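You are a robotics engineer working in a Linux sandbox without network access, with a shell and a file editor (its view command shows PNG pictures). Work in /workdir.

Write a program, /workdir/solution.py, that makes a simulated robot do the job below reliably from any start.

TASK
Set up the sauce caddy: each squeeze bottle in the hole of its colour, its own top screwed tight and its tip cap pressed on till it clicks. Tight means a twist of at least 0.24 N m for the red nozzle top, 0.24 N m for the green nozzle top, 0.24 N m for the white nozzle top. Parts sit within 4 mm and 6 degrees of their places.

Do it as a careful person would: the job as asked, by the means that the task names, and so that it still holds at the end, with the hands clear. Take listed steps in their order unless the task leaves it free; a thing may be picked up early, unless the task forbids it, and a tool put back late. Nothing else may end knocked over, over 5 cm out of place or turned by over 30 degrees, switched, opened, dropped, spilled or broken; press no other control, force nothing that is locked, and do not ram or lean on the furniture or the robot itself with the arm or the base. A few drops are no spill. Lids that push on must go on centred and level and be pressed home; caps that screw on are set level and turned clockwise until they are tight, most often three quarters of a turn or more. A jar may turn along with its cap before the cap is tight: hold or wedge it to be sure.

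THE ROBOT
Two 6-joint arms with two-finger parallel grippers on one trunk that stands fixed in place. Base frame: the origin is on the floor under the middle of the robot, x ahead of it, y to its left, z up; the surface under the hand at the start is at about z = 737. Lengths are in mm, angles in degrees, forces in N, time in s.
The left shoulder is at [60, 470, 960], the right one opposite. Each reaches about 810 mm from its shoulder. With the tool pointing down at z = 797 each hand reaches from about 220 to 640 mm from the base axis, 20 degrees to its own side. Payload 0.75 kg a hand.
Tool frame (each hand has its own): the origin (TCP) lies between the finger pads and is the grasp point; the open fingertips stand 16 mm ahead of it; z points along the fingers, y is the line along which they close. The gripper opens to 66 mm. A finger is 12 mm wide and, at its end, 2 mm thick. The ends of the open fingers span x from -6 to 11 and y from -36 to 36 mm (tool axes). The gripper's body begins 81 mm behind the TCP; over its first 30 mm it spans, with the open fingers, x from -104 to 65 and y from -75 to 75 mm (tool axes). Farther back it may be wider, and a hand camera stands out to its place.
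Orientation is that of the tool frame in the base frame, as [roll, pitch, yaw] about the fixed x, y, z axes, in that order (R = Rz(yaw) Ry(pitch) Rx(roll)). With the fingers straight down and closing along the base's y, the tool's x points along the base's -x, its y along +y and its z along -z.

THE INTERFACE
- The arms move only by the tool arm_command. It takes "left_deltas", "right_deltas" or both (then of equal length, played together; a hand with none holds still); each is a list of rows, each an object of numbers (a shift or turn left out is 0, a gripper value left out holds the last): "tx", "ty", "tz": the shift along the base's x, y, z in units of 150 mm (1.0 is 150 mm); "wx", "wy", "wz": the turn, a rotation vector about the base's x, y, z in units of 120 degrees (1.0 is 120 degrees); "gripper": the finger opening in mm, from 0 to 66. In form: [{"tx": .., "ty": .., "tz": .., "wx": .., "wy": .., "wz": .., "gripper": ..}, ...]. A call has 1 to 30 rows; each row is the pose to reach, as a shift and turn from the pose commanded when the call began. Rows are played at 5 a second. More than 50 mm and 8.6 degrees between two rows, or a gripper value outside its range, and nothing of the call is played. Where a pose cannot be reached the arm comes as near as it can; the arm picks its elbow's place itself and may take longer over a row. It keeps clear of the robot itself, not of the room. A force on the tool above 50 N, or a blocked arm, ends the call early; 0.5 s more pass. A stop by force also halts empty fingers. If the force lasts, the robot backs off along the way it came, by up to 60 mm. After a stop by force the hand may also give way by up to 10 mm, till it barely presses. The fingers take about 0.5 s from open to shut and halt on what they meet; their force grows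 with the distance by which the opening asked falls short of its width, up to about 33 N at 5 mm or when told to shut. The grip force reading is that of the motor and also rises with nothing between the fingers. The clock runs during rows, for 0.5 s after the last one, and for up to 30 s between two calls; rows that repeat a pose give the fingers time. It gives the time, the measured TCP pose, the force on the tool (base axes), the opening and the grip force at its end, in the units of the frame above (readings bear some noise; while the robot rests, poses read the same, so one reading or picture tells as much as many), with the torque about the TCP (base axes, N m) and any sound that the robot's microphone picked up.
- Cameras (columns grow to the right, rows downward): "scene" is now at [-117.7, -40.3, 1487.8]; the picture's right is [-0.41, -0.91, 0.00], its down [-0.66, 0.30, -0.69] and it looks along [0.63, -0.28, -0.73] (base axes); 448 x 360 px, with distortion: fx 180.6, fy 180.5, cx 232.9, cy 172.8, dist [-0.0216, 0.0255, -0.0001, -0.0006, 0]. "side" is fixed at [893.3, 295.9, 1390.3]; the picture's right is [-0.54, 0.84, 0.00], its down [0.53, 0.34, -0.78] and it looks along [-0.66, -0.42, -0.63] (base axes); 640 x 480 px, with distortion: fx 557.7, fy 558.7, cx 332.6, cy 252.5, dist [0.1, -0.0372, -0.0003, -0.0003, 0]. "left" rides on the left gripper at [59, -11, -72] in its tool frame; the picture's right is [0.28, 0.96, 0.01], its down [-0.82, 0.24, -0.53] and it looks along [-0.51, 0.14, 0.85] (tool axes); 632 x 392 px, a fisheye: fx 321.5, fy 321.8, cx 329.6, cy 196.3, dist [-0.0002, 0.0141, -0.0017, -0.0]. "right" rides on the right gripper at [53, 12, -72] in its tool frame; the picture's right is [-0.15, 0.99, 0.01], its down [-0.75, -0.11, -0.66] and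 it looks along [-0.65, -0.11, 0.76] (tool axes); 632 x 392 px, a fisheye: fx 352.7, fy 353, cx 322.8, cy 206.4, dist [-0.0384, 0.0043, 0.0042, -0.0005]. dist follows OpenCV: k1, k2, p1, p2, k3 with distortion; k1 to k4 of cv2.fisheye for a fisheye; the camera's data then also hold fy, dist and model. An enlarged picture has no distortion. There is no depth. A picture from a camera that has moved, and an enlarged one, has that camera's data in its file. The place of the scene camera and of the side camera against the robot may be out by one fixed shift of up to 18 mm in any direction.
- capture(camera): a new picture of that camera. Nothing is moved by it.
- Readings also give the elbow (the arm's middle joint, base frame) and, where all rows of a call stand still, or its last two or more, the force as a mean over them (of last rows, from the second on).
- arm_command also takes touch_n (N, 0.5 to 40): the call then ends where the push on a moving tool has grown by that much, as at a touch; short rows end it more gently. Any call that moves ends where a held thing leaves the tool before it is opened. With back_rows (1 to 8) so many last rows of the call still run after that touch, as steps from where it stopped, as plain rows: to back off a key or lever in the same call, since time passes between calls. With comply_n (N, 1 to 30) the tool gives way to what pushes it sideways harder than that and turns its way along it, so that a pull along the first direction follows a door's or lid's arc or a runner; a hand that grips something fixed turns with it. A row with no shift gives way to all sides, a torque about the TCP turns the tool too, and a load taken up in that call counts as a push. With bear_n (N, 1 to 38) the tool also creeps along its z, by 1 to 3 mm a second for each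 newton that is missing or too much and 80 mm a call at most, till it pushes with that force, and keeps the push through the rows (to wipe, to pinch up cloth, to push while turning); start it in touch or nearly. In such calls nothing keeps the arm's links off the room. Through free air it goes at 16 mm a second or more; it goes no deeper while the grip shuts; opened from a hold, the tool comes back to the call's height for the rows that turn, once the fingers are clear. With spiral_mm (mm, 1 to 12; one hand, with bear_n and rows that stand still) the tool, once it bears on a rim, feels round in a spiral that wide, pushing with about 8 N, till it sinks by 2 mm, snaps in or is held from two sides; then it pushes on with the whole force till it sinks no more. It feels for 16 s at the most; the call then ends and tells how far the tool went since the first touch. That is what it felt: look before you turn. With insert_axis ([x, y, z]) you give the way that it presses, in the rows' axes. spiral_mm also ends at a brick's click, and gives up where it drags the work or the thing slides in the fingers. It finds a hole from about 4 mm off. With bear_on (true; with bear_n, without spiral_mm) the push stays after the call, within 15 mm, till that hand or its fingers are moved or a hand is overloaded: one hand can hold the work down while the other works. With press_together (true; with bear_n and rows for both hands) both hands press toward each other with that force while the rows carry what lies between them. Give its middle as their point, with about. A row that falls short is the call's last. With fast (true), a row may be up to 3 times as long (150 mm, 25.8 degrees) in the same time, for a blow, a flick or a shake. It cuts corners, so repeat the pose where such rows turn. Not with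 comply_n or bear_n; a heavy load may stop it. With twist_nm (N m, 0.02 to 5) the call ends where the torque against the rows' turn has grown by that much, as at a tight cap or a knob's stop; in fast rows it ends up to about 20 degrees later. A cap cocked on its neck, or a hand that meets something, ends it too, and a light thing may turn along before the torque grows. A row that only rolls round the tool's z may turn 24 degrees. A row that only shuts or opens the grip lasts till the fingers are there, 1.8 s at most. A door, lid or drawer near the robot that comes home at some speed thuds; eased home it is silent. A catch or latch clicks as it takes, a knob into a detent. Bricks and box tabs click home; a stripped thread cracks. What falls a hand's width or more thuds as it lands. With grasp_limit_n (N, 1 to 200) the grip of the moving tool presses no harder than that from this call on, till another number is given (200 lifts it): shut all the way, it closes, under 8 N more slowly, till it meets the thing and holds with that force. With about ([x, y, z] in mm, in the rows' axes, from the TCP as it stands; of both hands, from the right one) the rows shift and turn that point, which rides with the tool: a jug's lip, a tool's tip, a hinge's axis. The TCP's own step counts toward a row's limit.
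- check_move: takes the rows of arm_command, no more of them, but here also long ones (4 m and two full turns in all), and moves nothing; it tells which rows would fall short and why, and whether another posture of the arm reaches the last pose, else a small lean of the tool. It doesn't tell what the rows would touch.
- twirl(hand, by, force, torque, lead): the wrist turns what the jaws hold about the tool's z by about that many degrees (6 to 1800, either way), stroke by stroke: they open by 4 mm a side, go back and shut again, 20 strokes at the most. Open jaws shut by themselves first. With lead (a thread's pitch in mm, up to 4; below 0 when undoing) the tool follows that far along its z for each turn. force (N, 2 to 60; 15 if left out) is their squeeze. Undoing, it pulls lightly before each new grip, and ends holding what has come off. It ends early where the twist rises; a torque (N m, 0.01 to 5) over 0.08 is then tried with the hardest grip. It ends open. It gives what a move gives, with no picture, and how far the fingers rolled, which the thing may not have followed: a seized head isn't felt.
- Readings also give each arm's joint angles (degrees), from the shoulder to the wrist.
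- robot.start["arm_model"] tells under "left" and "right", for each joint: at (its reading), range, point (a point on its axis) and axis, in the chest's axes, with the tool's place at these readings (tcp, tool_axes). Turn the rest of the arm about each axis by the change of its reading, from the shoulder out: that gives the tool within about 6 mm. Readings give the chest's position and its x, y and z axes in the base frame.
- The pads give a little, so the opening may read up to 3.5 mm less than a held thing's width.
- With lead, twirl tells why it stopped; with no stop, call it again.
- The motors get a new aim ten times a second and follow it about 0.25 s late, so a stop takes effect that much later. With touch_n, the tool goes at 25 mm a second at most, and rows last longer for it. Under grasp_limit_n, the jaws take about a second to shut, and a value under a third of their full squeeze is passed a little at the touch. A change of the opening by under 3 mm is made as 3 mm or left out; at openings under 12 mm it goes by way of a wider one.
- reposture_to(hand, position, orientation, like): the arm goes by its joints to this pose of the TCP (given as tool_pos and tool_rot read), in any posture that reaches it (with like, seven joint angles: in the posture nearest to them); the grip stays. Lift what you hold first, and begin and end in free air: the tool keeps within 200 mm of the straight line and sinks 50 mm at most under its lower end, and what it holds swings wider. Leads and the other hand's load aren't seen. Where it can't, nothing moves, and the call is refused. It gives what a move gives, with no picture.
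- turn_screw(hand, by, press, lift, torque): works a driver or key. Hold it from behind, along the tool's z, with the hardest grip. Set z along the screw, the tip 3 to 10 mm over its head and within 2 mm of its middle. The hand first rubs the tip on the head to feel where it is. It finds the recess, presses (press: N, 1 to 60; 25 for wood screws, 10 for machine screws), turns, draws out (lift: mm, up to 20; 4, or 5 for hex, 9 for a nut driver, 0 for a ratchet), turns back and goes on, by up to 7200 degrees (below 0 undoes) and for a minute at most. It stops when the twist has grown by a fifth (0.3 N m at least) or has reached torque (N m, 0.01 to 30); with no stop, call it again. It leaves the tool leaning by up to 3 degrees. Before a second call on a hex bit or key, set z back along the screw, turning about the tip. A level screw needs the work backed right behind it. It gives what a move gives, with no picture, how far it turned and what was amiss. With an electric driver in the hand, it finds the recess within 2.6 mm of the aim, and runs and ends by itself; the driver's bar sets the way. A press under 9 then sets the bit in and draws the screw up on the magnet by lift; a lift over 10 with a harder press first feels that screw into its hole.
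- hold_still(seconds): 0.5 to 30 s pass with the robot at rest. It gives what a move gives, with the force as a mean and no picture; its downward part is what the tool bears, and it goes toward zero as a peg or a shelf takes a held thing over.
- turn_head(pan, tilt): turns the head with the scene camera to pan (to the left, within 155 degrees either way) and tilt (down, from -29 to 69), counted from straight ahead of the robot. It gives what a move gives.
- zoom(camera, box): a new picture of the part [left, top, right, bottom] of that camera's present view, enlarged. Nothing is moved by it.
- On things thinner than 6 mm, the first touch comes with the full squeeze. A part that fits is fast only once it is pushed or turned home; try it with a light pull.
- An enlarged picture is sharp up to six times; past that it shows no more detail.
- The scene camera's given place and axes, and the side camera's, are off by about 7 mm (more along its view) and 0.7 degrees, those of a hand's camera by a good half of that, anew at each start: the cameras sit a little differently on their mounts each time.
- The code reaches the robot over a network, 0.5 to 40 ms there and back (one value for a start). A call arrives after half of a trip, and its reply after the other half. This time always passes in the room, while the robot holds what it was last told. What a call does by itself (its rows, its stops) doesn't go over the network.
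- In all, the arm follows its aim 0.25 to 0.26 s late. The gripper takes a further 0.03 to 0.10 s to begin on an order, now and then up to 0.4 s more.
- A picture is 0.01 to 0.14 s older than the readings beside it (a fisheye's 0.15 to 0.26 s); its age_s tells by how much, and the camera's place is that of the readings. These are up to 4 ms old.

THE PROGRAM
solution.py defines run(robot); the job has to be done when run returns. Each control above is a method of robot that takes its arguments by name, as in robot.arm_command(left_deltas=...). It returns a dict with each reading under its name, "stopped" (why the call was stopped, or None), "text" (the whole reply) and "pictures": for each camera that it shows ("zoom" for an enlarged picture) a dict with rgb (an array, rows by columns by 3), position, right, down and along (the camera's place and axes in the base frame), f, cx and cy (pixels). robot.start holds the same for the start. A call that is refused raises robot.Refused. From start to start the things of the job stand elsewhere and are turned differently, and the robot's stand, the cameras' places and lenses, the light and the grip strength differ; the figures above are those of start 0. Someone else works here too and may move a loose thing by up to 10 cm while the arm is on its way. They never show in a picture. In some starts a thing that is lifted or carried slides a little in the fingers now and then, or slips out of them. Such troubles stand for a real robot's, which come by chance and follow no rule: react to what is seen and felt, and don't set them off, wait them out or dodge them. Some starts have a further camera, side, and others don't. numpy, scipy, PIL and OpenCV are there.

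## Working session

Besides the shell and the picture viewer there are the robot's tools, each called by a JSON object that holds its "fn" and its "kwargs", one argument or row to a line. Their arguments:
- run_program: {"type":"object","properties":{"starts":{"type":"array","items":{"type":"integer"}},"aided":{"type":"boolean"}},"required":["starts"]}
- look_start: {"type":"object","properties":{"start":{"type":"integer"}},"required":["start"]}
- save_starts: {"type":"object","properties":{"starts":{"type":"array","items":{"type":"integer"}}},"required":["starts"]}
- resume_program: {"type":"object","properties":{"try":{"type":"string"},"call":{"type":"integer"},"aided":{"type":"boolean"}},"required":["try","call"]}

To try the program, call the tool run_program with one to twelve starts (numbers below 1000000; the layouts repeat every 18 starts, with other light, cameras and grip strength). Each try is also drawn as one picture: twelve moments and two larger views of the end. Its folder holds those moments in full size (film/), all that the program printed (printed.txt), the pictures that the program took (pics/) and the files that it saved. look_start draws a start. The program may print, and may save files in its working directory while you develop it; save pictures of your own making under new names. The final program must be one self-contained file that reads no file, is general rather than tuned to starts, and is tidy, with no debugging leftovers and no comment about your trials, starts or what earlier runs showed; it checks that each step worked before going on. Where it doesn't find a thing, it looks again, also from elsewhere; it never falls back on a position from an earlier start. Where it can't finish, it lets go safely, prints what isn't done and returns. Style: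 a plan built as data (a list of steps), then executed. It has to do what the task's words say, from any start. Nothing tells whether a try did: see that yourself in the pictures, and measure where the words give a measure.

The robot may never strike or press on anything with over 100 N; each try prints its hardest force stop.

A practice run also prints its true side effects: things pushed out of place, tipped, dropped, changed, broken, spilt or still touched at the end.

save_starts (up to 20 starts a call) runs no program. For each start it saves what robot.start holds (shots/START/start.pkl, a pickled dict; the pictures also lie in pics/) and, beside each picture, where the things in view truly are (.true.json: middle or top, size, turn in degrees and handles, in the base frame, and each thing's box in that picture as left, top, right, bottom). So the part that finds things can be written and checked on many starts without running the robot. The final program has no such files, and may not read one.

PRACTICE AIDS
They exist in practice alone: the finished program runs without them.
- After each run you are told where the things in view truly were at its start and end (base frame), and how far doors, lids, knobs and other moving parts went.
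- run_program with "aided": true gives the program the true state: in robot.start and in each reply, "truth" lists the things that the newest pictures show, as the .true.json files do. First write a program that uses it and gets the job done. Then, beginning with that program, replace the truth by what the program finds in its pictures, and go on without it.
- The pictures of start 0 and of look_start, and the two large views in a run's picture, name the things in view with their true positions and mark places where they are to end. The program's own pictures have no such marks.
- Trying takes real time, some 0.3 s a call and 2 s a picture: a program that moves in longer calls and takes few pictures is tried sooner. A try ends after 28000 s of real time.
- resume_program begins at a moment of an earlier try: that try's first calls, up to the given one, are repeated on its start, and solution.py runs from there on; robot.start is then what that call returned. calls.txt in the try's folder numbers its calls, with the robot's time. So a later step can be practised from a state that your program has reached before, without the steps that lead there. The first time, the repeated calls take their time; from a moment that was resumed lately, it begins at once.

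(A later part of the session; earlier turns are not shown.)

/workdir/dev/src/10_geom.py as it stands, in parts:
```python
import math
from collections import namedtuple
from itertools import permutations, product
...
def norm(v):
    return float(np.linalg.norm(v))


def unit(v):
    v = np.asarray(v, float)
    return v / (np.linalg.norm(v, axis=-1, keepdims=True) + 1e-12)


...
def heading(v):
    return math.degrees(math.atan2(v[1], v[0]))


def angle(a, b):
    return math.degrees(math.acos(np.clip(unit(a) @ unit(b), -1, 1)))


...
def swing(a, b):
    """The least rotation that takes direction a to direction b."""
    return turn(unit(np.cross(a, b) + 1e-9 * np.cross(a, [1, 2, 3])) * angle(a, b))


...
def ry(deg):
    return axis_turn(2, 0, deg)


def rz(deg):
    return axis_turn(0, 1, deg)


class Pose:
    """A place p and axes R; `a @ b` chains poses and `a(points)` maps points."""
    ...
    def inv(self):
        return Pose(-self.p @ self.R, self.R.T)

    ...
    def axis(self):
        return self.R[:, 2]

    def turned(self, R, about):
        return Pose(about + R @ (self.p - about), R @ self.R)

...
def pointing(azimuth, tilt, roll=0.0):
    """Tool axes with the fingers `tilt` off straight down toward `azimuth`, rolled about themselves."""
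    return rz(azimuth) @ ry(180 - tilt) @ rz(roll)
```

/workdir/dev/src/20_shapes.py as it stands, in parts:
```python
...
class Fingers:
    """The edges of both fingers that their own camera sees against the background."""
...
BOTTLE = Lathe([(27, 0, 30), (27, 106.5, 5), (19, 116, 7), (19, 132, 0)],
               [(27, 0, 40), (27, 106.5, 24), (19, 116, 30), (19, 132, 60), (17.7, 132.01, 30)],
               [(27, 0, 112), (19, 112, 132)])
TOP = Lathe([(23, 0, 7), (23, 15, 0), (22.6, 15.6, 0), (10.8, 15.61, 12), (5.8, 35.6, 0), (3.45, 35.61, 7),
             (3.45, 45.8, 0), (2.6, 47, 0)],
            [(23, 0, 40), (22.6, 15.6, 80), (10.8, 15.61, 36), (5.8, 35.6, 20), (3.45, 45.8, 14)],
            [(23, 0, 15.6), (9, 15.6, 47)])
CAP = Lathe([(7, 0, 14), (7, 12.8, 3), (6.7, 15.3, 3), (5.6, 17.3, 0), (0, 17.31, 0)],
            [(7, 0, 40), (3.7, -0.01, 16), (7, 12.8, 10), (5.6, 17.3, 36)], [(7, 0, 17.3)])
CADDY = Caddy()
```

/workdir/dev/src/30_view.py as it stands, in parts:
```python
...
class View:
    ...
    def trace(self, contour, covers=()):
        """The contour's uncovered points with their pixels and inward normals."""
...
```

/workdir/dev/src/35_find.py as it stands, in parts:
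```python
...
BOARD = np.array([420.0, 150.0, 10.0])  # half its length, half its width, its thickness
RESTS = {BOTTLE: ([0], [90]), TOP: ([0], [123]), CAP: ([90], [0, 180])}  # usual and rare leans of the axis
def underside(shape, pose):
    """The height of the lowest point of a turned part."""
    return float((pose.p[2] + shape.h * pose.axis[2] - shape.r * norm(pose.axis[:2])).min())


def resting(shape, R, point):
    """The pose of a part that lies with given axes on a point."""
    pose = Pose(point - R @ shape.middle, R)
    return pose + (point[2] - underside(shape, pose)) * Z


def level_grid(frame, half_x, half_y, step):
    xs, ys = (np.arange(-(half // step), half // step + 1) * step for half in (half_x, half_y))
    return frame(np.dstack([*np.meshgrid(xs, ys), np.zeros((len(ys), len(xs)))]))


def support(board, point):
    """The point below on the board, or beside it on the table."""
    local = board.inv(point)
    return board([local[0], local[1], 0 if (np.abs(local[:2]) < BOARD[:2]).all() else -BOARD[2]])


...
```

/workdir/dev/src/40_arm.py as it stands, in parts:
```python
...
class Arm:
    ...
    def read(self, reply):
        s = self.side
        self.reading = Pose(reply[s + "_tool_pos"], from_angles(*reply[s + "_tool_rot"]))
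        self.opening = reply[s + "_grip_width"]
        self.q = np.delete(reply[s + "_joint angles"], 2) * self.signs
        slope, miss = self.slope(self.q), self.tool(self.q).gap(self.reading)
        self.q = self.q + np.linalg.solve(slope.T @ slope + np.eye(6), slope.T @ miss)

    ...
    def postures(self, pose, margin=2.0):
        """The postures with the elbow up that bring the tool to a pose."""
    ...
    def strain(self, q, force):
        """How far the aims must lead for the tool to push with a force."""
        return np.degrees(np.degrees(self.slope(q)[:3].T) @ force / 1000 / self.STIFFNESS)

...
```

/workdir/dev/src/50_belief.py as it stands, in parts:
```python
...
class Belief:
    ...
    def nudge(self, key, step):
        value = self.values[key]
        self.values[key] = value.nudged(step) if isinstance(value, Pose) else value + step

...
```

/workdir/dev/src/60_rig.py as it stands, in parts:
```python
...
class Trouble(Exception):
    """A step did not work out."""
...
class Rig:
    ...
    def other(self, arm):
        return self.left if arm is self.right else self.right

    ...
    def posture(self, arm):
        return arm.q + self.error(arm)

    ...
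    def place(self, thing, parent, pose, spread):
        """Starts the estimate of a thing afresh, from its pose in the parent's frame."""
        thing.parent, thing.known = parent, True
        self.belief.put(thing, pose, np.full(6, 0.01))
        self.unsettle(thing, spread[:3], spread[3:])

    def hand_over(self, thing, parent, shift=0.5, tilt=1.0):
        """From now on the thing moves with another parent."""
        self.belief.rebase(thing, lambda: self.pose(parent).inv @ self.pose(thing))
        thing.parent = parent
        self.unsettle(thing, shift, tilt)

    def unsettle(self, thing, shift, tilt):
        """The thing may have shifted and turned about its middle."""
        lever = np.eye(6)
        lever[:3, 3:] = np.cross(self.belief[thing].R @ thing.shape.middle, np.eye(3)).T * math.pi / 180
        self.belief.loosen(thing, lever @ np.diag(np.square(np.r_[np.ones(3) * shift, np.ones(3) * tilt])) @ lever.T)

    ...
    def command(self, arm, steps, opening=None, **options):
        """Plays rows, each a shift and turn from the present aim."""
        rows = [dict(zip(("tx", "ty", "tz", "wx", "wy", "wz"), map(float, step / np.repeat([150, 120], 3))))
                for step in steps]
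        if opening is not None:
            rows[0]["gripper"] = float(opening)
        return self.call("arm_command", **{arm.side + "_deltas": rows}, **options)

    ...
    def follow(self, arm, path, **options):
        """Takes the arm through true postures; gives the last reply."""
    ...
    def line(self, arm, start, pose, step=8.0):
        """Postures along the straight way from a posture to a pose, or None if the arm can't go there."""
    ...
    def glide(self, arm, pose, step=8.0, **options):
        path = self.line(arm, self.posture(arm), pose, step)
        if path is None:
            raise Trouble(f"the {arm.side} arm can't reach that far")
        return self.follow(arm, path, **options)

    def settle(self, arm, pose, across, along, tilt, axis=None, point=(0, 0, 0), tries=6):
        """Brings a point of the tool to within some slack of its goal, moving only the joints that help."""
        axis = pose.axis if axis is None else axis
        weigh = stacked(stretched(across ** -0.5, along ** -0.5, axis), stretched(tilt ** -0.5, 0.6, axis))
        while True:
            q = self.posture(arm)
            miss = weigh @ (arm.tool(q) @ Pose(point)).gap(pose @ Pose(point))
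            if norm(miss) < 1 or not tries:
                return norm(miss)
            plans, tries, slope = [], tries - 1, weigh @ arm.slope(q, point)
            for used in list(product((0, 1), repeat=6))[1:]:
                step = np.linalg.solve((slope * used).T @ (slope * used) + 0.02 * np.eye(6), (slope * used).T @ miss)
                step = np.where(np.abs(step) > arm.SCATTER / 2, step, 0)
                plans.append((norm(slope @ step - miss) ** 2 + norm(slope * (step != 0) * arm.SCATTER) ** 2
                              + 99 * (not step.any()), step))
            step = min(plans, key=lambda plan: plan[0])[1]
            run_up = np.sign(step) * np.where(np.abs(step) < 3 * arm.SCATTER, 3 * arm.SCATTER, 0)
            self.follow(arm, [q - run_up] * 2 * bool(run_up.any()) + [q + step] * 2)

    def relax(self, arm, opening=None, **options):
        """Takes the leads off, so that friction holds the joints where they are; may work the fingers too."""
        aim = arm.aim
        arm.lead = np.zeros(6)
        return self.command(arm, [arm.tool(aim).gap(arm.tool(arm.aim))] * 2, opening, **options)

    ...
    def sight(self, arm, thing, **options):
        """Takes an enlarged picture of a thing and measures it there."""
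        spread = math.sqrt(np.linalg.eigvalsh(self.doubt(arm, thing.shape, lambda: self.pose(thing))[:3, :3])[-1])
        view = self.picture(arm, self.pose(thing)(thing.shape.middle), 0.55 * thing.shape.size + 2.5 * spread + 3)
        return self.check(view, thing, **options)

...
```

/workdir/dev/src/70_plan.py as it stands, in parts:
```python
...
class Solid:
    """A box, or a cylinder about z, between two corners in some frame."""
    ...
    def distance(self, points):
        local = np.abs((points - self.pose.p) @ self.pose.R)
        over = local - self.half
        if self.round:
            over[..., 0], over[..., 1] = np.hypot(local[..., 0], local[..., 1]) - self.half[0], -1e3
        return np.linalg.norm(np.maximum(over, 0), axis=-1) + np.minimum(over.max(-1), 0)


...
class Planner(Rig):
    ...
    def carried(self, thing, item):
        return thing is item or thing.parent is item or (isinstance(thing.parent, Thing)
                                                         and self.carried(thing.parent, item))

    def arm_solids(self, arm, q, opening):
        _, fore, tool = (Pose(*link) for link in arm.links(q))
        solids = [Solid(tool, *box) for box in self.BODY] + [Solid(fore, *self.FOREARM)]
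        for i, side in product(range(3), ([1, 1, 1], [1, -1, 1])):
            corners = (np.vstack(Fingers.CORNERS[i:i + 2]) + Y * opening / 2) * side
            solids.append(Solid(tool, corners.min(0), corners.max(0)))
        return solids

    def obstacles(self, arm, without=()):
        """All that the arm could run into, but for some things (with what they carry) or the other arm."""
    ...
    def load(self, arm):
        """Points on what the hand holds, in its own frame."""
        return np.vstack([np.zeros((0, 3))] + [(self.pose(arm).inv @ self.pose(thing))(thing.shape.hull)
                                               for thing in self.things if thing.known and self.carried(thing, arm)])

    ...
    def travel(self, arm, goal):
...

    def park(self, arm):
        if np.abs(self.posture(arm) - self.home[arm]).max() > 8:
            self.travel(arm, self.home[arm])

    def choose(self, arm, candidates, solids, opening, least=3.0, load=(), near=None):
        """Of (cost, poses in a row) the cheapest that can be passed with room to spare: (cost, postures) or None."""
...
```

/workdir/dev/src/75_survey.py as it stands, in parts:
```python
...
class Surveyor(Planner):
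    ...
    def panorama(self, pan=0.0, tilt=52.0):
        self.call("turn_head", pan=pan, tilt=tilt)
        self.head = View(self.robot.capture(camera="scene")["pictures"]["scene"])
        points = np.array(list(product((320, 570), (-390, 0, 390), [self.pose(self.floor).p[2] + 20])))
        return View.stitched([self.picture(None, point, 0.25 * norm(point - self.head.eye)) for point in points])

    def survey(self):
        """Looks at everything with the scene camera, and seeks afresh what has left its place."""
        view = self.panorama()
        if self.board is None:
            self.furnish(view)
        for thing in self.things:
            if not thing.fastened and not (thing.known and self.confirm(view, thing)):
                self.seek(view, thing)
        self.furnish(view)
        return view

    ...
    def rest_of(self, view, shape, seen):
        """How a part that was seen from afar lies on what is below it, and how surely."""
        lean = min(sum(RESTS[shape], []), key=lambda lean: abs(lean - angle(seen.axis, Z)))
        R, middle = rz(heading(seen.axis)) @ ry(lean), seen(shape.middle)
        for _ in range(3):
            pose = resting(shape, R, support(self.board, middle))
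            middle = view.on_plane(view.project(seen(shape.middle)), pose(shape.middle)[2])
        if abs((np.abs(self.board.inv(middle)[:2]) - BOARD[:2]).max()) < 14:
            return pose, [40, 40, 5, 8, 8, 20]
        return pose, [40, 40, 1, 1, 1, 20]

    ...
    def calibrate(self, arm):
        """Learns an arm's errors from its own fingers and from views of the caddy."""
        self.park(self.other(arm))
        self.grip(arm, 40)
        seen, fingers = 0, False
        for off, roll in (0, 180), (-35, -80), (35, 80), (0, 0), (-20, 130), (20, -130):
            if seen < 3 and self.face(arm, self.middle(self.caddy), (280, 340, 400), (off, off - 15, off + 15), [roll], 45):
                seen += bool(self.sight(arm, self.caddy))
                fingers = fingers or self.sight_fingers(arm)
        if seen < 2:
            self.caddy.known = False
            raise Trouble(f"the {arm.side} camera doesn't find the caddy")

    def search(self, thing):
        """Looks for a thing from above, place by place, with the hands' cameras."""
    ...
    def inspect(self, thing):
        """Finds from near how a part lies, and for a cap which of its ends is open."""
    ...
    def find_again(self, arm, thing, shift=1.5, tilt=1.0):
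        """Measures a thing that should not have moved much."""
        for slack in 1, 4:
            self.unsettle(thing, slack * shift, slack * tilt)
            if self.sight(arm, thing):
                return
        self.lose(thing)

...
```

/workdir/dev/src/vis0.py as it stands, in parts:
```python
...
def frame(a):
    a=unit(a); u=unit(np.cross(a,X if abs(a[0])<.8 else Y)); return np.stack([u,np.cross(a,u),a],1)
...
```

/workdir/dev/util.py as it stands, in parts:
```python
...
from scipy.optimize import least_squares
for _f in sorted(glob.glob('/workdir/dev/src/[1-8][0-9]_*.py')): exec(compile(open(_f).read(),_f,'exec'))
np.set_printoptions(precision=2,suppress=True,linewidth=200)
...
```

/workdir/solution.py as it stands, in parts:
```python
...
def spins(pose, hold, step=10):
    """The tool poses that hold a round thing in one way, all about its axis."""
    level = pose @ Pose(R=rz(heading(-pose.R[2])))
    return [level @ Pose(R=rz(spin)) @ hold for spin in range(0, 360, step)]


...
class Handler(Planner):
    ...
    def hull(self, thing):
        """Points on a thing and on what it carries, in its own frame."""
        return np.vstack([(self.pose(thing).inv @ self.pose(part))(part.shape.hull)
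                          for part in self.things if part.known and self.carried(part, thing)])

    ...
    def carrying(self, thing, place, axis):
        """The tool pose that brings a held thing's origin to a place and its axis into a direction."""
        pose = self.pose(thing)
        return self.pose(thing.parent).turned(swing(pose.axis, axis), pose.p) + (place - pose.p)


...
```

View /workdir/dev/m.png

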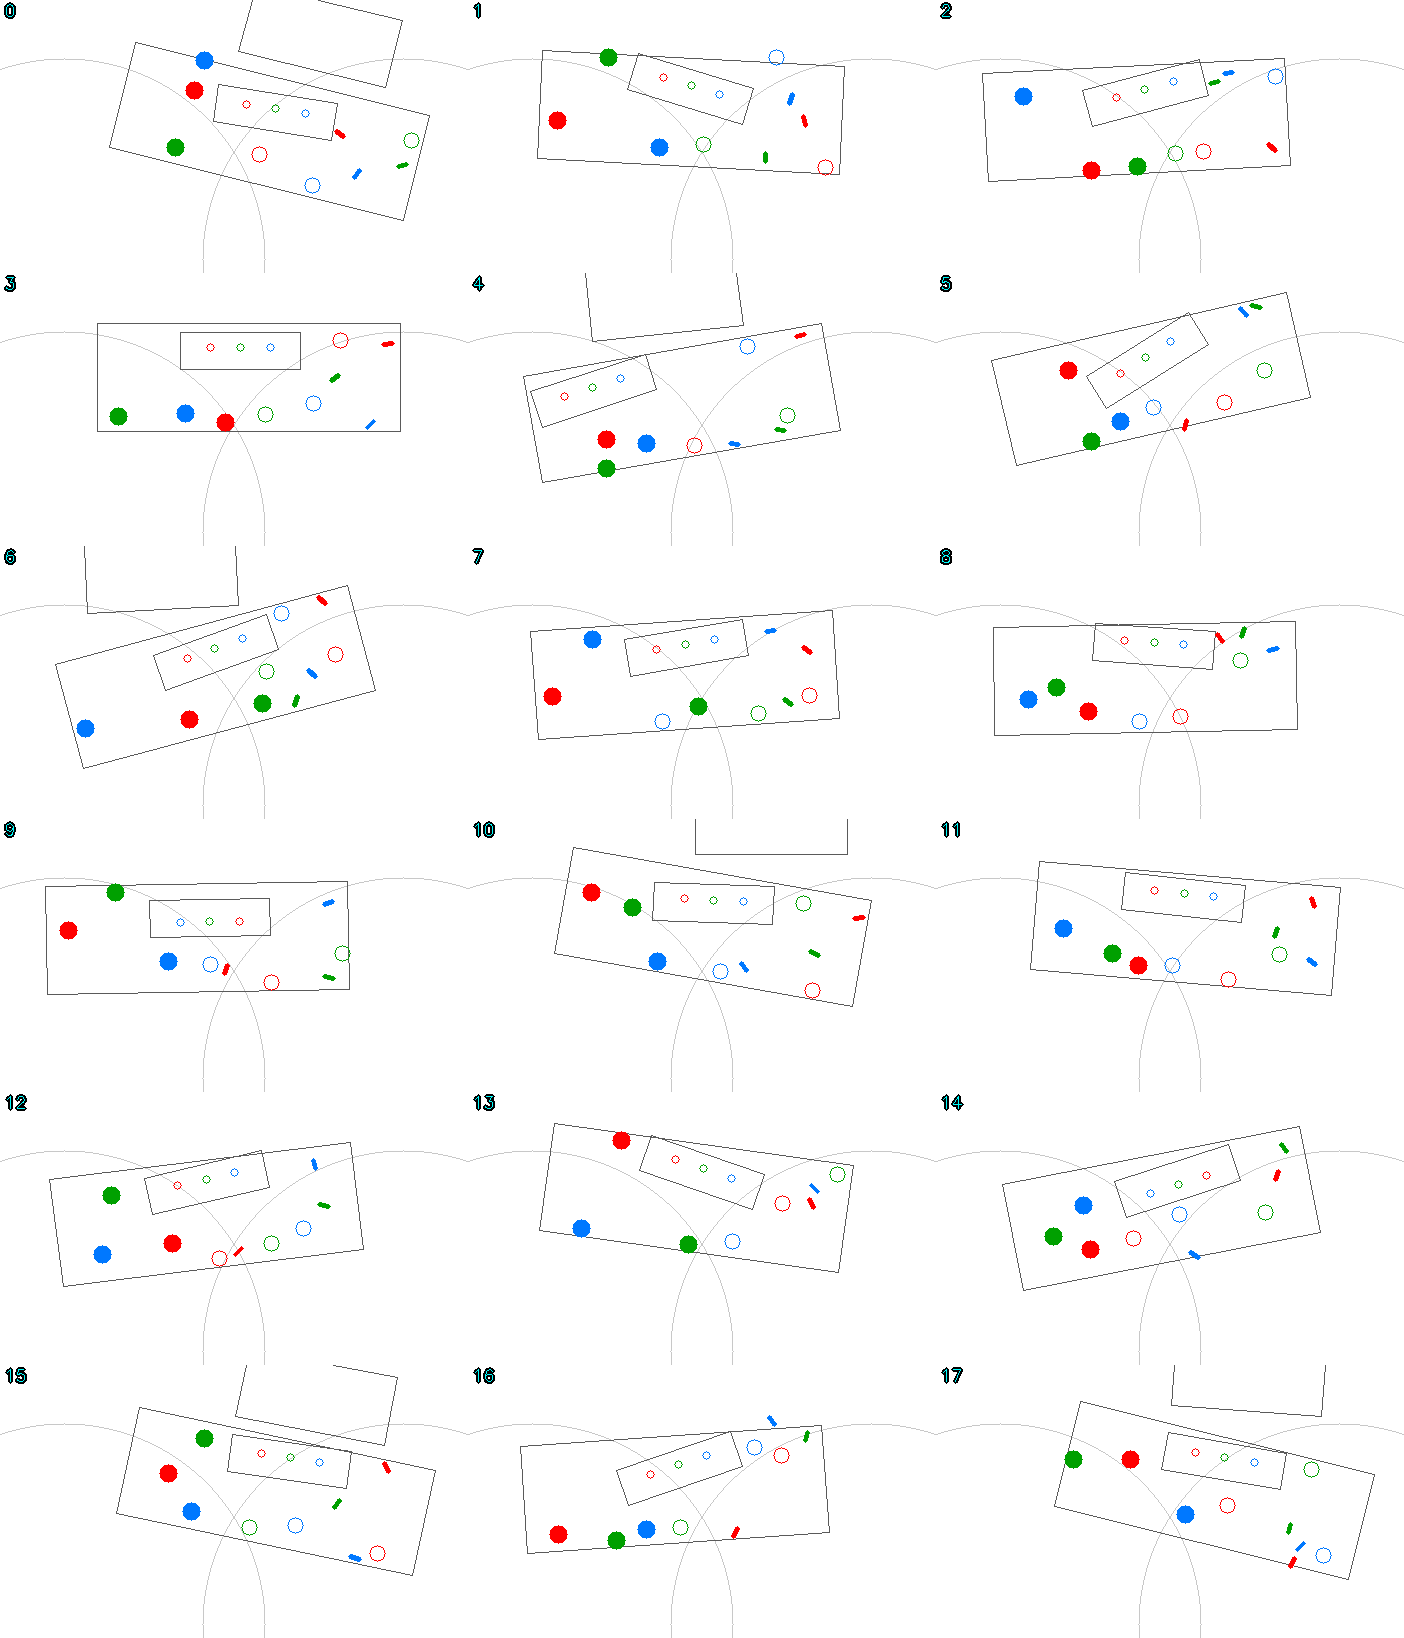

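```bash
cd /workdir; cat > dev/src/80_hand.py <<'E'


# ---------------------------------------------------------------- taking and putting

# heights and tilts of the fingers on the part, the point of the tool that goes there, and the openings
Grip = namedtuple("Grip", "heights tilts point opening release widths force")
GRIPS = {BOTTLE: Grip((98, 85, 70), (40, 20, 55, 70, 82, 0), (1.5, 0, 0), 66, 62, (44, 56), 200),
         TOP: Grip((8,), (0, 20, 35, 60, 85), (3, 0, 10), 62, 55, (40, 48), 22),
         CAP: Grip((10,), (90, 75, 60, 45), (3.2, 0, 10), 28, 24, (10, 20), 25)}
Way = namedtuple("Way", "cost arm postures")
LIFT = 25.0


def hold_at(shape, height, R):
    """The tool in the frame of a part that it holds."""
    return Pose(height * Z, R) @ Pose(np.negative(GRIPS[shape].point))


def spins(pose, hold, step=10):
    """The tool poses that hold a round thing in one way, all about its axis."""
    level = pose @ Pose(R=rz(heading(-pose.R[2])))
    return [level @ Pose(R=rz(spin)) @ hold for spin in range(0, 360, step)]


def lowest_tip(tool, opening):
    tips = Fingers.CORNERS[-1] + Y * opening / 2
    return tool(np.r_[tips, tips * [1, -1, 1]])[:, 2].min()


def ground(height):
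    return Solid(Pose(), (-3000, -3000, 0), (3000, 3000, height - 3))


def backed(tool, distance):
    return tool + -distance * tool.axis


def withdrawn(tool, shape):
    return backed(tool, 20 + 1.5 * shape.radius) + 12 * Z


def cheapest(ways):
    return min(filter(None, ways), key=lambda way: way[0], default=None)


class Handler(Surveyor):
    """Takes things and puts them down."""

    def hull(self, thing):
        """Points on a thing and on what it carries, in its own frame."""
        return np.vstack([(self.pose(thing).inv @ self.pose(part))(part.shape.hull)
                          for part in self.things if part.known and self.carried(part, thing)])

    def holds(self, thing, any_way=False):
        """The ways to hold a thing, as (cost, tool in the thing's frame); `any_way` adds those that can't fit it."""
        grip, hull = GRIPS[thing.shape], self.hull(thing)
        holds = [(i + 3 * j, hold_at(thing.shape, height, pointing(0, tilt, roll)))
                 for (i, height), (j, tilt), roll in product(enumerate(grip.heights), enumerate(grip.tilts), (0, 180))]
        if any_way and thing.shape is CAP:
            holds += [(10, hold_at(CAP, 9, pointing(0, tilt, roll))) for tilt in (0, 25, 110, 135, 170) for roll in (0, 180)]
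            holds += [(15, hold_at(CAP, 9, pointing(0, 90, roll))) for roll in (90, -90)]
        return [(cost, hold) for cost, hold in holds if min(Solid(hold, *box).distance(hull).min() for box in self.BODY) > 8]

    def reach_for(self, arm, shape, pose, hold, solids):
        """The best way to come up to a part, close on it and lift it: (cost, postures) or None."""
        opening, floor, candidates = GRIPS[shape].opening, underside(shape, pose), []
        for tool in spins(pose, hold):
            short = max(0, floor + 1.2 - lowest_tip(tool, opening))
            if short < max(0, -4 * tool.axis[2]) + 1e-6:
                tool = backed(tool, short / max(-tool.axis[2], 0.1))
                candidates.append((3 * short + 40 * abs(tool.R[2, 1]),
                                   [backed(tool, 25 + 1.5 * shape.radius), tool, tool + LIFT * Z]))
        return self.choose(arm, candidates, solids + [ground(floor)], opening)

    def bring_to(self, arm, shape, hold, seat, depth, solids, near=None):
        """The best way to bring a held part over its seat, lower it and draw back: (cost, postures) or None."""
        candidates = [(40 * abs(tool.R[2, 1]), [tool + (depth + LIFT) * Z, tool, withdrawn(tool, shape)])
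                      for tool in spins(seat, hold)]
        return self.choose(arm, candidates, solids, GRIPS[shape].release, near=near)

    def ways(self, arm, thing, seat=None, depth=0.0, any_way=False, more=(), without=()):
        """The ways in which an arm can take a thing and then bring it to a seat."""
        solids = self.obstacles(arm, [thing, *self.idle(), *without]) + list(more)
        for cost, hold in self.holds(thing, any_way):
            there = self.reach_for(arm, thing.shape, self.pose(thing), hold, solids)
            on = there and (self.bring_to(arm, thing.shape, hold, seat, depth, solids, there[1][1]) if seat else there)
            if on:
                yield Way(cost + there[0] + on[0], arm, there[1])

    def take(self, thing, way):
        """Closes a hand on a thing."""
        arm, grip, planned, middle = way.arm, GRIPS[thing.shape], self.pose(thing), self.middle(thing)
        self.make_room(arm)
        self.grip(arm, grip.opening)
        self.travel(arm, way.postures[0])
        self.find_again(arm, thing)
        now, shift = self.pose(thing), self.middle(thing) - middle
        if norm(shift) > 15:
            raise Trouble(f"the {thing.name} has moved")
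        goal = arm.tool(way.postures[1]).turned(swing(planned.axis, now.axis), middle) + shift
        goal = goal + max(0, underside(thing.shape, now) + 1.2 - lowest_tip(goal, grip.opening)) * Z
        self.glide(arm, backed(goal, 3), step=10)
        self.settle(arm, goal, 1.0, 1.2, 1.5)
        self.relax(arm)
        self.grip(arm, 0, grasp_limit_n=grip.force)
        self.expect_width(arm, thing)
        self.hand_over(thing, arm, 1.5, 3)

    def feels(self, arm, thing):
        """Whether the fingers stand as far apart as the thing is wide."""
        least, most = GRIPS[thing.shape].widths
        return least < arm.opening < most

    def expect_width(self, arm, thing):
        if not self.feels(arm, thing):
            raise Trouble(f"the {thing.name} is not between the fingers")

    def check_hold(self, arm, thing):
        """Measures how a thing sits in the fingers; gives how far it has slid."""
        self.expect_width(arm, thing)
        before = self.belief[thing]
        self.find_again(arm, thing, 1, 2)
        return norm(self.belief[thing].p - before.p) + angle(self.belief[thing].axis, before.axis)

    def fetch(self, thing, arms, seat, depth=0.0, any_way=False):
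        """Takes a thing and brings it over a seat; gives the arm that did it, or None if none of them can."""
        way = cheapest(way for arm in arms for way in self.ways(arm, thing, seat, depth, any_way))
        if way:
            self.take(thing, way)
            self.lift(way.arm, thing)
            self.carry(way.arm, thing, seat, depth)
            return way.arm

    def lift(self, arm, thing):
        """Raises a held thing clear of what it stood on or in."""
        local = self.pose(self.caddy).inv(self.pose(thing).p)
        depth = max(0, CADDY.PLATE - local[2]) if (np.abs(local[:2]) < (125, 45)).all() else 0
        self.glide(arm, self.pose(arm) + (depth + LIFT) * Z, step=12)
        self.check_hold(arm, thing)

    def carry(self, arm, thing, seat, depth):
        """Brings a held thing over a seat."""
        for _ in range(3):
            way = self.bring_to(arm, thing.shape, self.belief[thing].inv, seat + 2 * Z, depth, self.obstacles(arm),
                                self.posture(arm))
            if way is None:
                break
            self.travel(arm, way[1][0])
            if self.check_hold(arm, thing) < 10:
                return
        raise Trouble(f"the {thing.name} sits badly in the fingers")

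    def carrying(self, thing, place, axis):
        """The tool pose that brings a held thing's origin to a place and its axis into a direction."""
        pose = self.pose(thing)
        return self.pose(thing.parent).turned(swing(pose.axis, axis), pose.p) + (place - pose.p)

    def let_go(self, thing, parent):
        """Opens the hand and draws it back."""
        arm = thing.parent
        self.hand_over(thing, parent, 1, 1.5)
        self.relax(arm, max(GRIPS[thing.shape].release, arm.opening + 8), grasp_limit_n=200)
        self.glide(arm, withdrawn(self.pose(arm), thing.shape), step=12)

    def leave(self, thing):
        """Lets go of a thing that stands or lies on the board."""
        arm, pose = thing.parent, self.pose(thing)
        self.let_go(thing, self.floor)
        pose = resting(thing.shape, settled(thing.shape, pose.axis), support(self.board, pose(thing.shape.middle)))
        self.place(thing, self.floor, self.pose(self.floor).inv @ pose, [5, 5, 0.5, 0.3, 0.3, 10])
        return arm

    def set_down(self, thing, seat):
        """Lowers a thing that is held over a place on the board, and leaves it there."""
        arm = thing.parent
        self.glide(arm, self.carrying(thing, seat.p + 6 * Z, seat.axis))
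        self.settle(arm, self.carrying(thing, seat.p + 4 * Z, seat.axis), 4, 2, 1.5, Z, self.belief[thing].p, tries=2)
        gap = underside(thing.shape, self.pose(thing)) - underside(thing.shape, seat)
        self.glide(arm, self.pose(arm) + -(gap + 1.5) * Z, step=3)
        self.find_again(self.leave(thing), thing, 0.3, 0.2)

    def free_places(self, thing, cost):
        """Places on the board with room round them, the cheapest first."""
        points = level_grid(self.board, BOARD[0] - 35, BOARD[1] - 35, 22).reshape(-1, 3)
        room = np.min([Solid(self.pose(other), *solid).distance(points + 10 * Z) for other in self.things
                       if other.known and not self.carried(other, thing) for solid in other.shape.solids], 0)
        ranked = [(cost(point) + max(0, 110 - space) / 8 + self.whim * self.chance.random(), point)
                  for point, space in zip(points, room) if space > thing.shape.radius + 22]
        return [point for total, point in sorted(ranked, key=lambda item: item[0]) if total < math.inf]

    def seat_at(self, thing, point, arm):
        """How a part is best left at a point: upright, or a cap on its side as the arm meets it now."""
        if thing.shape is not CAP:
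            return Pose(point, self.board.R)
        swivel = heading(point - arm.shoulder) - heading(self.middle(thing) - arm.shoulder)
        return resting(CAP, rz(heading(self.pose(thing).axis) + swivel) @ ry(90), point)

    def shift(self, thing, toward):
        """Moves a thing to a free place where an arm takes it with ease."""
        arms = [arm for arm in self.arms if next(self.ways(arm, thing, any_way=True), None)]
        far = 440 if thing.shape is not BOTTLE else 560
        points = self.free_places(thing, lambda point: abs(norm(point - toward.shoulder) - far) / 10
                                  + min((max(0, norm(point - arm.shoulder) - 600) / 5 for arm in arms), default=0))
        for point, arm in product(points[:40], arms):
            seat = self.seat_at(thing, point, arm)
            if self.fetch(thing, [arm], seat, any_way=True):
                return self.set_down(thing, seat)
        raise Trouble(f"neither hand can get at the {thing.name}")

    def put_away(self, thing):
        """Frees the hand that holds a thing."""
        arm = thing.parent
        if not self.feels(arm, thing):
            self.hand_over(thing, self.floor)
            thing.known = False
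        elif underside(thing.shape, self.board.inv @ self.pose(thing)) < 4:
            self.leave(thing)
        else:
            self.glide(arm, self.pose(arm) + 15 * Z)
            self.lift(arm, thing)
            for point in self.free_places(thing, lambda point: norm(point - self.middle(thing)) / 20)[:60]:
                seat = self.seat_at(thing, point, arm)
                if self.bring_to(arm, thing.shape, self.belief[thing].inv, seat + 2 * Z, 0, self.obstacles(arm)):
                    self.carry(arm, thing, seat, 0)
                    return self.set_down(thing, seat)
            raise Trouble(f"there is no place to put the {thing.name} down")
E
cat > dev/src/85_fit.py <<'E'


# ---------------------------------------------------------------- putting the parts together

# heights on the base: where a part meets it, where it rests and where it is home; how near it must be set
Joint = namedtuple("Joint", "mouth rest home slack")
JOINTS = {TOP: Joint(132.0, 125.5, 119.2, 0.8), CAP: Joint(47.0, 37.2, 35.7, 0.5)}
PITCH, STROKE = 4.0, 170.0
TIGHT, FIRM = 0.36, 0.5  # N m as read at the wrist: the least that counts, and what is aimed at
HOLE_DEPTH = CADDY.PLATE - CADDY.FLOOR
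# into a hole: the bottle's foot toward the robot, its height over the plate and its lean
ENTRY = [(-4, 6, 6), (-4, 2, 6), (-4, -2, 6), (-4, -3, 6), (-2, -3.5, 6), (0, -4, 6), (1.5, -5, 6), (3, -6, 5.5),
         (2.5, -8, 4), (1.5, -11, 2), (0, -14, 0)]


class Fitter(Handler):
    """Sets, screws, presses and inserts."""

    def relative(self, thing, base):
        return self.pose(base).inv @ self.pose(thing)

    def sits_on(self, thing, base, height):
        """Whether a part sits straight on its base, at most that high."""
        pose = self.relative(thing, base)
        return norm(pose.p[:2]) < 2.5 and angle(pose.axis, Z) < 10 and pose.p[2] < height

    def set_on(self, thing, base):
        """Lowers a held top or cap onto its base and leaves it there."""
        arm, joint = thing.parent, JOINTS[thing.shape]

        def goal(height, offset=np.zeros(3)):
            return self.carrying(thing, self.pose(base)(height * Z) + offset, self.pose(base).axis)

        self.find_again(arm, base, 0.5, 0.3)
        for attempt in range(5):
            self.glide(arm, goal(joint.mouth + 7))
            self.check_hold(arm, thing)
            self.unsettle(base, 0.3, 0.2)
            self.sight(arm, base)
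            self.settle(arm, goal(joint.mouth + 2.5), joint.slack, 1.5, 1.5, Z, self.belief[thing].p, tries=8)
            feel = [goal(joint.mouth - 3, (1 + attempt / 2) * rz(phi) @ X) for phi in range(0, 361, 60) if attempt]
            self.trace(arm, [goal(joint.mouth - 1), goal(joint.mouth - 3), *feel, goal(joint.rest - 1)])
            self.check_hold(arm, thing)
            if self.sits_on(thing, base, joint.mouth - 3):
                break
        else:
            raise Trouble(f"the {thing.name} doesn't go onto the {base.name}")
        if not self.sits_on(thing, base, joint.rest + 1):
            self.glide(arm, goal(joint.rest - 1), step=3)
        self.let_go(thing, base)
        self.find_again(arm, base, 0.3, 0.2)
        self.find_again(arm, thing, 0.5, 1)
        if not self.sits_on(thing, base, joint.mouth - 2):
            raise Trouble(f"the {thing.name} doesn't sit on the {base.name}")

    def from_above(self, arm, pose, hold, solids, opening, rolls):
        """A posture a little over a part, from which the hand can come down on it and roll; or None."""
        way = self.choose(arm, [(0, [tool + 30 * Z, tool]) for tool in spins(pose, hold)], solids, opening)
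        if way and self.room(arm, [np.r_[q[:5], roll] for q in way[1] for roll in rolls], solids, opening).min() > 3:
            return np.r_[way[1][0][:5], rolls[0]]

    def screw_start(self, arm, pose, solids):
        return self.from_above(arm, pose, Pose(17 * Z, pointing(0, 0)), solids, 60, np.linspace(-0.5, 0.8, 12) * STROKE)

    def press_start(self, arm, pose, solids):
        return self.from_above(arm, pose, Pose((CAP.height + 16) * Z, pointing(0, 0)), solids, 30, [0])

    def screw(self, arm, top):
        """Turns a top clockwise, stroke by stroke, till it is down and tight."""
        bottle, joint = top.parent, JOINTS[TOP]
        start = self.screw_start(arm, self.pose(top), self.obstacles(arm, [top]))
        if start is None:
            raise Trouble(f"the {top.name} can't be turned where it is")
        self.grip(arm, 60)
        self.travel(arm, start)
        twist = 0.0
        for _ in range(10):
            self.unsettle(bottle, 0.5, 0.5)
            self.find_again(arm, top, 0.5, 0.7)
            self.sight(arm, bottle)
            if twist > TIGHT:
                break
            pose, tool = self.pose(top), self.pose(arm)
            goal = Pose(pose(17 * Z), swing(tool.axis, -self.pose(bottle).axis) @ tool.R)
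            if norm(goal.p - tool.p) > 8:
                self.glide(arm, goal + 2 * Z)
            self.settle(arm, goal, 0.7, 1.5, 1.0, tries=4)
            twist = self.stroke(arm, top)
        self.glide(arm, self.pose(arm) + 45 * Z, step=12)
        if twist <= TIGHT or not self.sits_on(top, bottle, joint.home + 2):
            raise Trouble(f"the {top.name} doesn't get tight")
        self.place(top, bottle, Pose(joint.home * Z), [0.15, 0.15, 0.3, 0.2, 0.2, 1])
        top.fastened = True

    def stroke(self, arm, top):
        """Grips a top, turns it as far as it goes in one stroke and lets go; gives the last twist."""
        self.relax(arm)
        self.grip(arm, 0, grasp_limit_n=200)
        self.expect_width(arm, top)
        start, twists = arm.q[5], [0.0]
        if self.roll(arm, STROKE, push=4, twist_nm=0.15)["stopped"]:
            while len(twists) < 16 and twists[-1] < FIRM and arm.q[5] < 0.8 * STROKE:
                twists.append(self.roll(arm, 4, wait=2)[arm.side + "_torque"][2])
        sunk = min((arm.q[5] - start) * PITCH / 360, self.belief[top].p[2] - JOINTS[TOP].home)
        self.belief.nudge(top, np.r_[-sunk * Z, 0, 0, 0])
        self.grip(arm, 60)
        self.relax(arm)
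        self.roll(arm, -STROKE / 2 - arm.q[5])
        return twists[-1]

    def press(self, arm, cap):
        """Presses a cap home with the shut fingertips."""
        top, joint = cap.parent, JOINTS[CAP]
        start = self.press_start(arm, self.pose(cap), self.obstacles(arm, [cap]))
        if start is None:
            raise Trouble(f"the {cap.name} can't be pressed where it is")

        def over(gap):
            return Pose(self.pose(cap)((CAP.height + gap) * Z), arm.tool(start).R) @ Pose([-3.6, 0, -16])

        self.grip(arm, 30)
        self.travel(arm, start)
        self.unsettle(top.parent, 0.5, 0.5)
        self.find_again(arm, top, 0.1, 0.1)
        self.find_again(arm, cap, 0.3, 1)
        self.glide(arm, over(7))
        self.grip(arm, 2)
        self.settle(arm, over(2), 1, 1.5, 1.5)
        clicks = self.clicks
        self.glide(arm, over(-2))
        force = self.push(arm, 36, lambda: self.clicks > clicks)
        self.glide(arm, self.pose(arm) + 25 * Z)
        self.grip(arm, 40)
        self.unsettle(top.parent, 1, 1)
        self.find_again(arm, top, 0.1, 0.1)
        self.find_again(arm, cap, 1, 1)
        most = joint.rest + 0.5 if self.clicks > clicks else (joint.rest + joint.home) / 2 * (force > 30)
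        if not self.sits_on(cap, top, most):
            raise Trouble(f"the {cap.name} doesn't click")
        self.place(cap, top, Pose(joint.home * Z), [0.15, 0.15, 0.3, 0.5, 0.5, 1])
        cap.fastened = True

    def push(self, arm, most, enough):
        """Pushes down harder and harder till it is enough, and eases off again; gives the last force."""
        q, rest, height = arm.q, arm.aim, arm.reading.p[2]
        last = arm.tool(rest)
        for force in range(4, most + 1, 4):
            aim = arm.tool(rest + arm.strain(q, -force * Z))
            stopped = self.command(arm, [last.gap(aim)] * 2)["stopped"]
            last = aim
            if stopped or enough() or arm.reading.p[2] < height - 7:
                break
        if not stopped:
            self.command(arm, [last.gap(arm.tool(rest)) * share for share in (0.5, 1, 1)])
        arm.lead = np.zeros(6)
        return force

    def hole(self, bottle):
        return self.pose(self.caddy) @ Pose(self.holes[bottle.colour])

    def in_hole(self, bottle, height):
        """Whether a bottle stands in its hole with its foot at most that high over the plate."""
        pose = self.hole(bottle).inv @ self.pose(bottle)
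        return norm(pose.p[:2]) < 5 and angle(pose.axis, Z) < 6 and pose.p[2] < height

    def insert(self, bottle):
        """Leans a held bottle's foot into its hole, rights it and lowers it to the bottom."""
        arm = bottle.parent
        toward = unit((arm.shoulder - self.pose(arm).p) * [1, 1, 0])

        def goal(shift, height, lean):
            return self.carrying(bottle, self.hole(bottle).p + shift * toward + height * Z,
                                 unit(Z + math.tan(math.radians(lean)) * toward))

        for _ in range(4):
            self.glide(arm, goal(0, LIFT, 0), step=10)
            for back in goal(90, LIFT + 15, 0), goal(45, LIFT + 40, 0), goal(0, LIFT + 40, 0):
                path = self.line(arm, self.posture(arm), back, 15)
                if path and self.room(arm, path, self.obstacles(arm), load=self.load(arm)).min() > 10:
                    self.follow(arm, path)
                    break
            self.check_hold(arm, bottle)
            planned = self.hole(bottle).p
            self.find_again(arm, self.caddy, 1, 0.2)
            if norm(self.hole(bottle).p - planned) > 15:
                raise Trouble("the caddy has moved")
            self.glide(arm, goal(0, LIFT, 0), step=12)
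            self.glide(arm, goal(-4, 9, 6), step=6)
            self.check_hold(arm, bottle)
            self.sight(arm, self.caddy)
            self.settle(arm, goal(*ENTRY[0]), 1.2, 2, 1.5, Z, self.belief[bottle].p, tries=3)
            self.trace(arm, [goal(*point) for point in ENTRY[1:]])
            self.check_hold(arm, bottle)
            if self.in_hole(bottle, -7):
                break
        else:
            raise Trouble(f"the {bottle.name} doesn't go into its hole")
        self.glide(arm, goal(0, -HOLE_DEPTH - 1, 0), step=5)
        self.let_go(bottle, self.caddy)
        self.unsettle(self.caddy, [1.5, 1.5, 0], [0, 0, 0.5])
        self.find_again(arm, bottle, 1.5, 1)
        self.sight(arm, self.caddy)
        if not self.in_hole(bottle, 4 - HOLE_DEPTH):
            raise Trouble(f"the {bottle.name} doesn't stand in its hole")
E
cat > dev/src/90_job.py <<'E'


# ---------------------------------------------------------------- the job

Step = namedtuple("Step", "title kit done act")
STEADYING = [(i + j, hold_at(BOTTLE, height, pointing(0, tilt)))
             for (i, height), (j, tilt) in product(enumerate((75, 66, 84)), enumerate((78, 88, 68)))]
PATIENCE = 9  # failures that one bottle's steps may have


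class Job(Fitter):
    """One hand steadies each bottle on the board while the other fits its top and cap; then it goes into the caddy."""

    def __init__(self, robot):
        super().__init__(robot)
        self.holder, self.worker = self.arms
        self.calibrated, self.staged, self.checked = set(), None, False

    # the first look

    def look_round(self):
        for arm in self.arms:
            self.park(arm)
        self.survey()
        for pan in -25, 25:
            if not self.caddy.known:
                self.survey(pan)
        if not self.caddy.known:
            raise Trouble("the caddy is not in sight")

    def learn_arms(self):
        for arm in self.arms:
            if arm not in self.calibrated:
                self.calibrate(arm)
                self.calibrated.add(arm)
        self.look_round()
        tops = [self.middle(kit.top) for kit in self.kits.values() if kit.top.known]
        self.holder, self.worker = sorted(self.arms, key=lambda arm: -sum(norm(top - arm.shoulder) for top in tops))

    # the steps for one bottle

    def loose(self, kit):
        """The top and the cap as far as they are still to be fetched."""
        return [part for part, base in ((kit.top, kit.bottle), (kit.cap, kit.top)) if part.parent is not base]

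    def find_parts(self, kit):
        for part in kit:
            if not part.known:
                self.search(part)

    def prepare_parts(self, kit):
        """Looks at the loose parts from near, and moves those that the working hand can't take as they lie."""
        for part in self.loose(kit):
            if not part.inspected:
                self.inspect(part)
                if not next(self.ways(self.worker, part, without=[kit.bottle]), None):
                    part.inspected = False
                    self.shift(part, self.worker)
                    part.inspected = True

    def steadying(self, kit, pose):
        """The way for the holding hand to a bottle at a pose, if the other hand can do all its work there."""
        solids = self.obstacles(self.holder, [kit.bottle, self.worker])
        ways = [(cost, self.reach_for(self.holder, BOTTLE, pose, hold, solids)) for cost, hold in STEADYING]
        way = cheapest(Way(cost + way[0], self.holder, way[1]) for cost, way in ways if way)
        if way is None:
            return None
        more = self.arm_solids(self.holder, way.postures[1], 52) + [Solid(pose, *solid) for solid in BOTTLE.solids]
        solids = self.obstacles(self.worker, [*kit, self.holder]) + more
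        top = pose @ Pose(JOINTS[TOP].home * Z)
        seats = {TOP: pose @ Pose(JOINTS[TOP].rest * Z), CAP: top @ Pose(JOINTS[CAP].rest * Z)}
        if self.screw_start(self.worker, top, solids) is None or self.press_start(self.worker, seats[CAP], solids) is None:
            return None
        for part in self.loose(kit):
            if not next(self.ways(self.worker, part, seats[part.shape], 10, more=more, without=[kit.bottle]), None):
                return None
            more += [Solid(top, *solid) for solid in TOP.solids]
        return way

    def work_cost(self, point):
        near, far = (norm((point - arm.shoulder)[:2]) for arm in (self.worker, self.holder))
        return math.inf if near > 535 or far > 760 else abs(near - 440) / 12 + max(0, far - 640) / 10

    def stage(self, kit):
        """Stands a bottle where both hands can work on it."""
        bottle, pose = kit.bottle, self.pose(kit.bottle)
        if angle(pose.axis, Z) > 3 or self.work_cost(pose.p) > 7 or not self.steadying(kit, pose):
            arms = [arm for arm in self.arms if next(self.ways(arm, bottle), None)]
            seats = (Pose(point, self.board.R) for point in self.free_places(bottle, self.work_cost) if arms)
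            seat = next((seat for seat in seats if self.steadying(kit, seat) and self.fetch(bottle, arms, seat)), None)
            if seat is None:
                raise Trouble(f"there is no place to work on the {bottle.name}")
            self.set_down(bottle, seat)
        self.staged = kit

    def steady(self, kit):
        way = self.steadying(kit, self.pose(kit.bottle))
        if way is None:
            raise Trouble(f"the {kit.bottle.name} can't be held where it stands")
        self.take(kit.bottle, way)
        self.check_hold(self.holder, kit.bottle)

    def put_on(self, part, base):
        joint = JOINTS[part.shape]
        if not self.fetch(part, [self.worker], self.pose(base) @ Pose(joint.rest * Z), joint.mouth - joint.rest):
            raise Trouble(f"there is no way to bring the {part.name} to the {base.name}")
        self.set_on(part, base)

    def stowed(self, kit):
        return kit.bottle.known and not isinstance(kit.bottle.parent, Arm) and self.in_hole(kit.bottle, 6 - HOLE_DEPTH)

    def stow(self, kit):
        bottle = kit.bottle
        if bottle.parent is self.holder:
            self.park(self.worker)
            self.find_again(self.leave(bottle), bottle, 0.3, 0.2)
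        seat = self.hole(bottle) @ Pose(-HOLE_DEPTH * Z)
        if not self.fetch(bottle, self.arms, seat, HOLE_DEPTH):
            self.shift(bottle, min(self.arms, key=lambda arm: norm(seat.p - arm.shoulder)))
            if not self.fetch(bottle, self.arms, seat, HOLE_DEPTH):
                raise Trouble(f"there is no way to bring the {bottle.name} to its hole")
        self.insert(bottle)
        self.checked = False

    # when a step has failed, and at the end

    def clear_hands(self):
        """Puts down what is held, draws the hands back and parks them."""
        self.staged = None
        for arm in self.worker, self.holder:
            if self.held(arm):
                self.put_away(self.held(arm))
            elif not self.parked(arm):
                self.grip(arm, min(66, arm.opening + 14), grasp_limit_n=200)
                path = self.line(arm, self.posture(arm), backed(self.pose(arm), 40) + 15 * Z, 12)
                if path and self.room(arm, path[-1], self.obstacles(arm)) > 10:
                    self.follow(arm, path)
            self.park(arm)

    def start_over(self):
        self.clear_hands()
        self.look_round()
        self.checked = True


def make_plan(job):
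    """All steps in their order. Each can tell whether it is done, so the plan can be taken up again anywhere."""
    def steps_for(colour):
        kit = bottle, top, cap = job.kits[colour]
        return [
            Step(f"prepare the {colour} top and cap", kit, lambda: all(part.inspected for part in job.loose(kit)),
                 lambda: job.prepare_parts(kit)),
            Step(f"stand the {colour} bottle at a work place", kit, lambda: cap.fastened or job.staged is kit,
                 lambda: job.stage(kit)),
            Step(f"hold the {colour} bottle", kit, lambda: cap.fastened or bottle.parent is job.holder,
                 lambda: job.steady(kit)),
            Step(f"set the {colour} top on", kit, lambda: top.parent is bottle, lambda: job.put_on(top, bottle)),
            Step(f"screw the {colour} top tight", kit, lambda: top.fastened, lambda: job.screw(job.worker, top)),
            Step(f"set the {colour} cap on", kit, lambda: cap.parent is top, lambda: job.put_on(cap, top)),
            Step(f"press the {colour} cap home", kit, lambda: cap.fastened, lambda: job.press(job.worker, cap)),
            Step(f"put the {colour} bottle into its hole", kit, lambda: job.stowed(kit), lambda: job.stow(kit))]

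    plan = [Step("learn how the arms truly stand", None, lambda: len(job.calibrated) == 2, job.learn_arms)]
    plan += [Step(f"find the {colour} parts", kit, lambda kit=kit: all(part.known for part in kit),
                  lambda kit=kit: job.find_parts(kit)) for colour, kit in job.kits.items()]
    for colour in sorted(job.holes, key=lambda colour: abs(job.holes[colour][0])):
        plan += steps_for(colour)
    return plan + [Step("clear the hands and look the work over", None, lambda: job.checked, job.start_over)]


def attempt(job, act):
    """Runs an action; gives whether it worked."""
    try:
        act()
        return True
    except (Trouble, job.robot.Refused) as trouble:
        print("trouble:", trouble)
        return False


def execute(job, plan):
    """Does the first open step again and again. A bottle that keeps failing waits for the others."""
    failures = Counter()
    while True:
        steps = [step for step in plan if failures[step.kit] < PATIENCE and not step.done()]
        if not steps or failures[None] >= PATIENCE:
            return
        step = min(steps, key=lambda step: failures[step.kit] // 3 if step.kit else 0)
        job.whim = 3.0 * failures[step.kit]
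        print(step.title)
        if not attempt(job, step.act):
            failures[step.kit] += 1
            while failures[None] < PATIENCE and not attempt(job, job.start_over):
                failures[None] += 1
                job.whim += 3.0


def run(robot):
    job = Job(robot)
    if not any(attempt(job, job.look_round) for _ in range(3)):
        print("not done: nothing was moved, since the work was not found")
        return
    plan = make_plan(job)
    execute(job, plan)
    attempt(job, job.clear_hands)
    undone = [step.title for step in plan if not step.done()]
    print("not done: " + "; ".join(undone) if undone else "all three bottles stand in the caddy, closed and capped")
E
python3 - <<'E'
import re
def sub(f,a,b,n=1):
    s=open('/workdir/dev/src/'+f).read(); assert a in s,(f,a); open('/workdir/dev/src/'+f,'w').write(s.replace(a,b,n))
sub('10_geom.py','import namedtuple','import Counter, namedtuple')
sub('35_find.py','def level_grid','''def settled(shape, axis):
    """The axes of a part that has come to rest with its axis near a direction."""
    lean = min(sum(RESTS[shape], []), key=lambda lean: abs(lean - angle(axis, Z)))
    return rz(heading(axis)) @ ry(lean)


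def level_grid''')
sub('75_survey.py','''        lean = min(sum(RESTS[shape], []), key=lambda lean: abs(lean - angle(seen.axis, Z)))
        R, middle = rz(heading(seen.axis)) @ ry(lean), seen(shape.middle)
''','''        R, middle = settled(shape, seen.axis), seen(shape.middle)
''')
sub('75_survey.py','''    def survey(self):
        """Looks at everything with the scene camera, and seeks afresh what has left its place."""
        view = self.panorama()''','''    def survey(self, pan=0.0):
        """Looks at everything with the scene camera, and seeks afresh what has left its place."""
        view = self.panorama(pan)''')
sub('75_survey.py','self.park(self.other(arm))','self.make_room(arm)',9)
sub('70_plan.py','''    def park(self, arm):
        if np.abs(self.posture(arm) - self.home[arm]).max() > 8:
            self.travel(arm, self.home[arm])
''','''    def parked(self, arm):
        return np.abs(self.posture(arm) - self.home[arm]).max() < 10

    def park(self, arm):
        if not self.parked(arm):
            self.travel(arm, self.home[arm])

    def make_room(self, arm):
        """Parks the other arm unless it holds something."""
        if not self.held(self.other(arm)):
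            self.park(self.other(arm))
''')
sub('70_plan.py','''    def arm_solids(''','''    def held(self, arm):
        return next((thing for thing in self.things if thing.parent is arm), None)

    def idle(self):
        return [arm for arm in self.arms if not self.held(arm)]

    def arm_solids(''')
sub('60_rig.py','''    def settle(''','''    def trace(self, arm, poses):
        """Takes the tool through poses that lie close together, one a row."""
        path = [self.posture(arm)]
        for pose in poses:
            path += self.line(arm, path[-1], pose) or [None]
            if path[-1] is None:
                raise Trouble(f"the {arm.side} arm can't reach that far")
        return self.follow(arm, path[1:])

    def settle(''')
E
cat dev/mock.py >/dev/null; sed -n 1,12p runs/023_start20/calls.txt
```

```text
1 5.2 s arm_command
2 8.8 s arm_command
3 9.9 s turn_head
4 9.9 s capture
5 9.9 s zoom
6 10.0 s zoom
7 10.0 s zoom
8 10.1 s zoom
9 10.1 s zoom
10 10.2 s zoom
```

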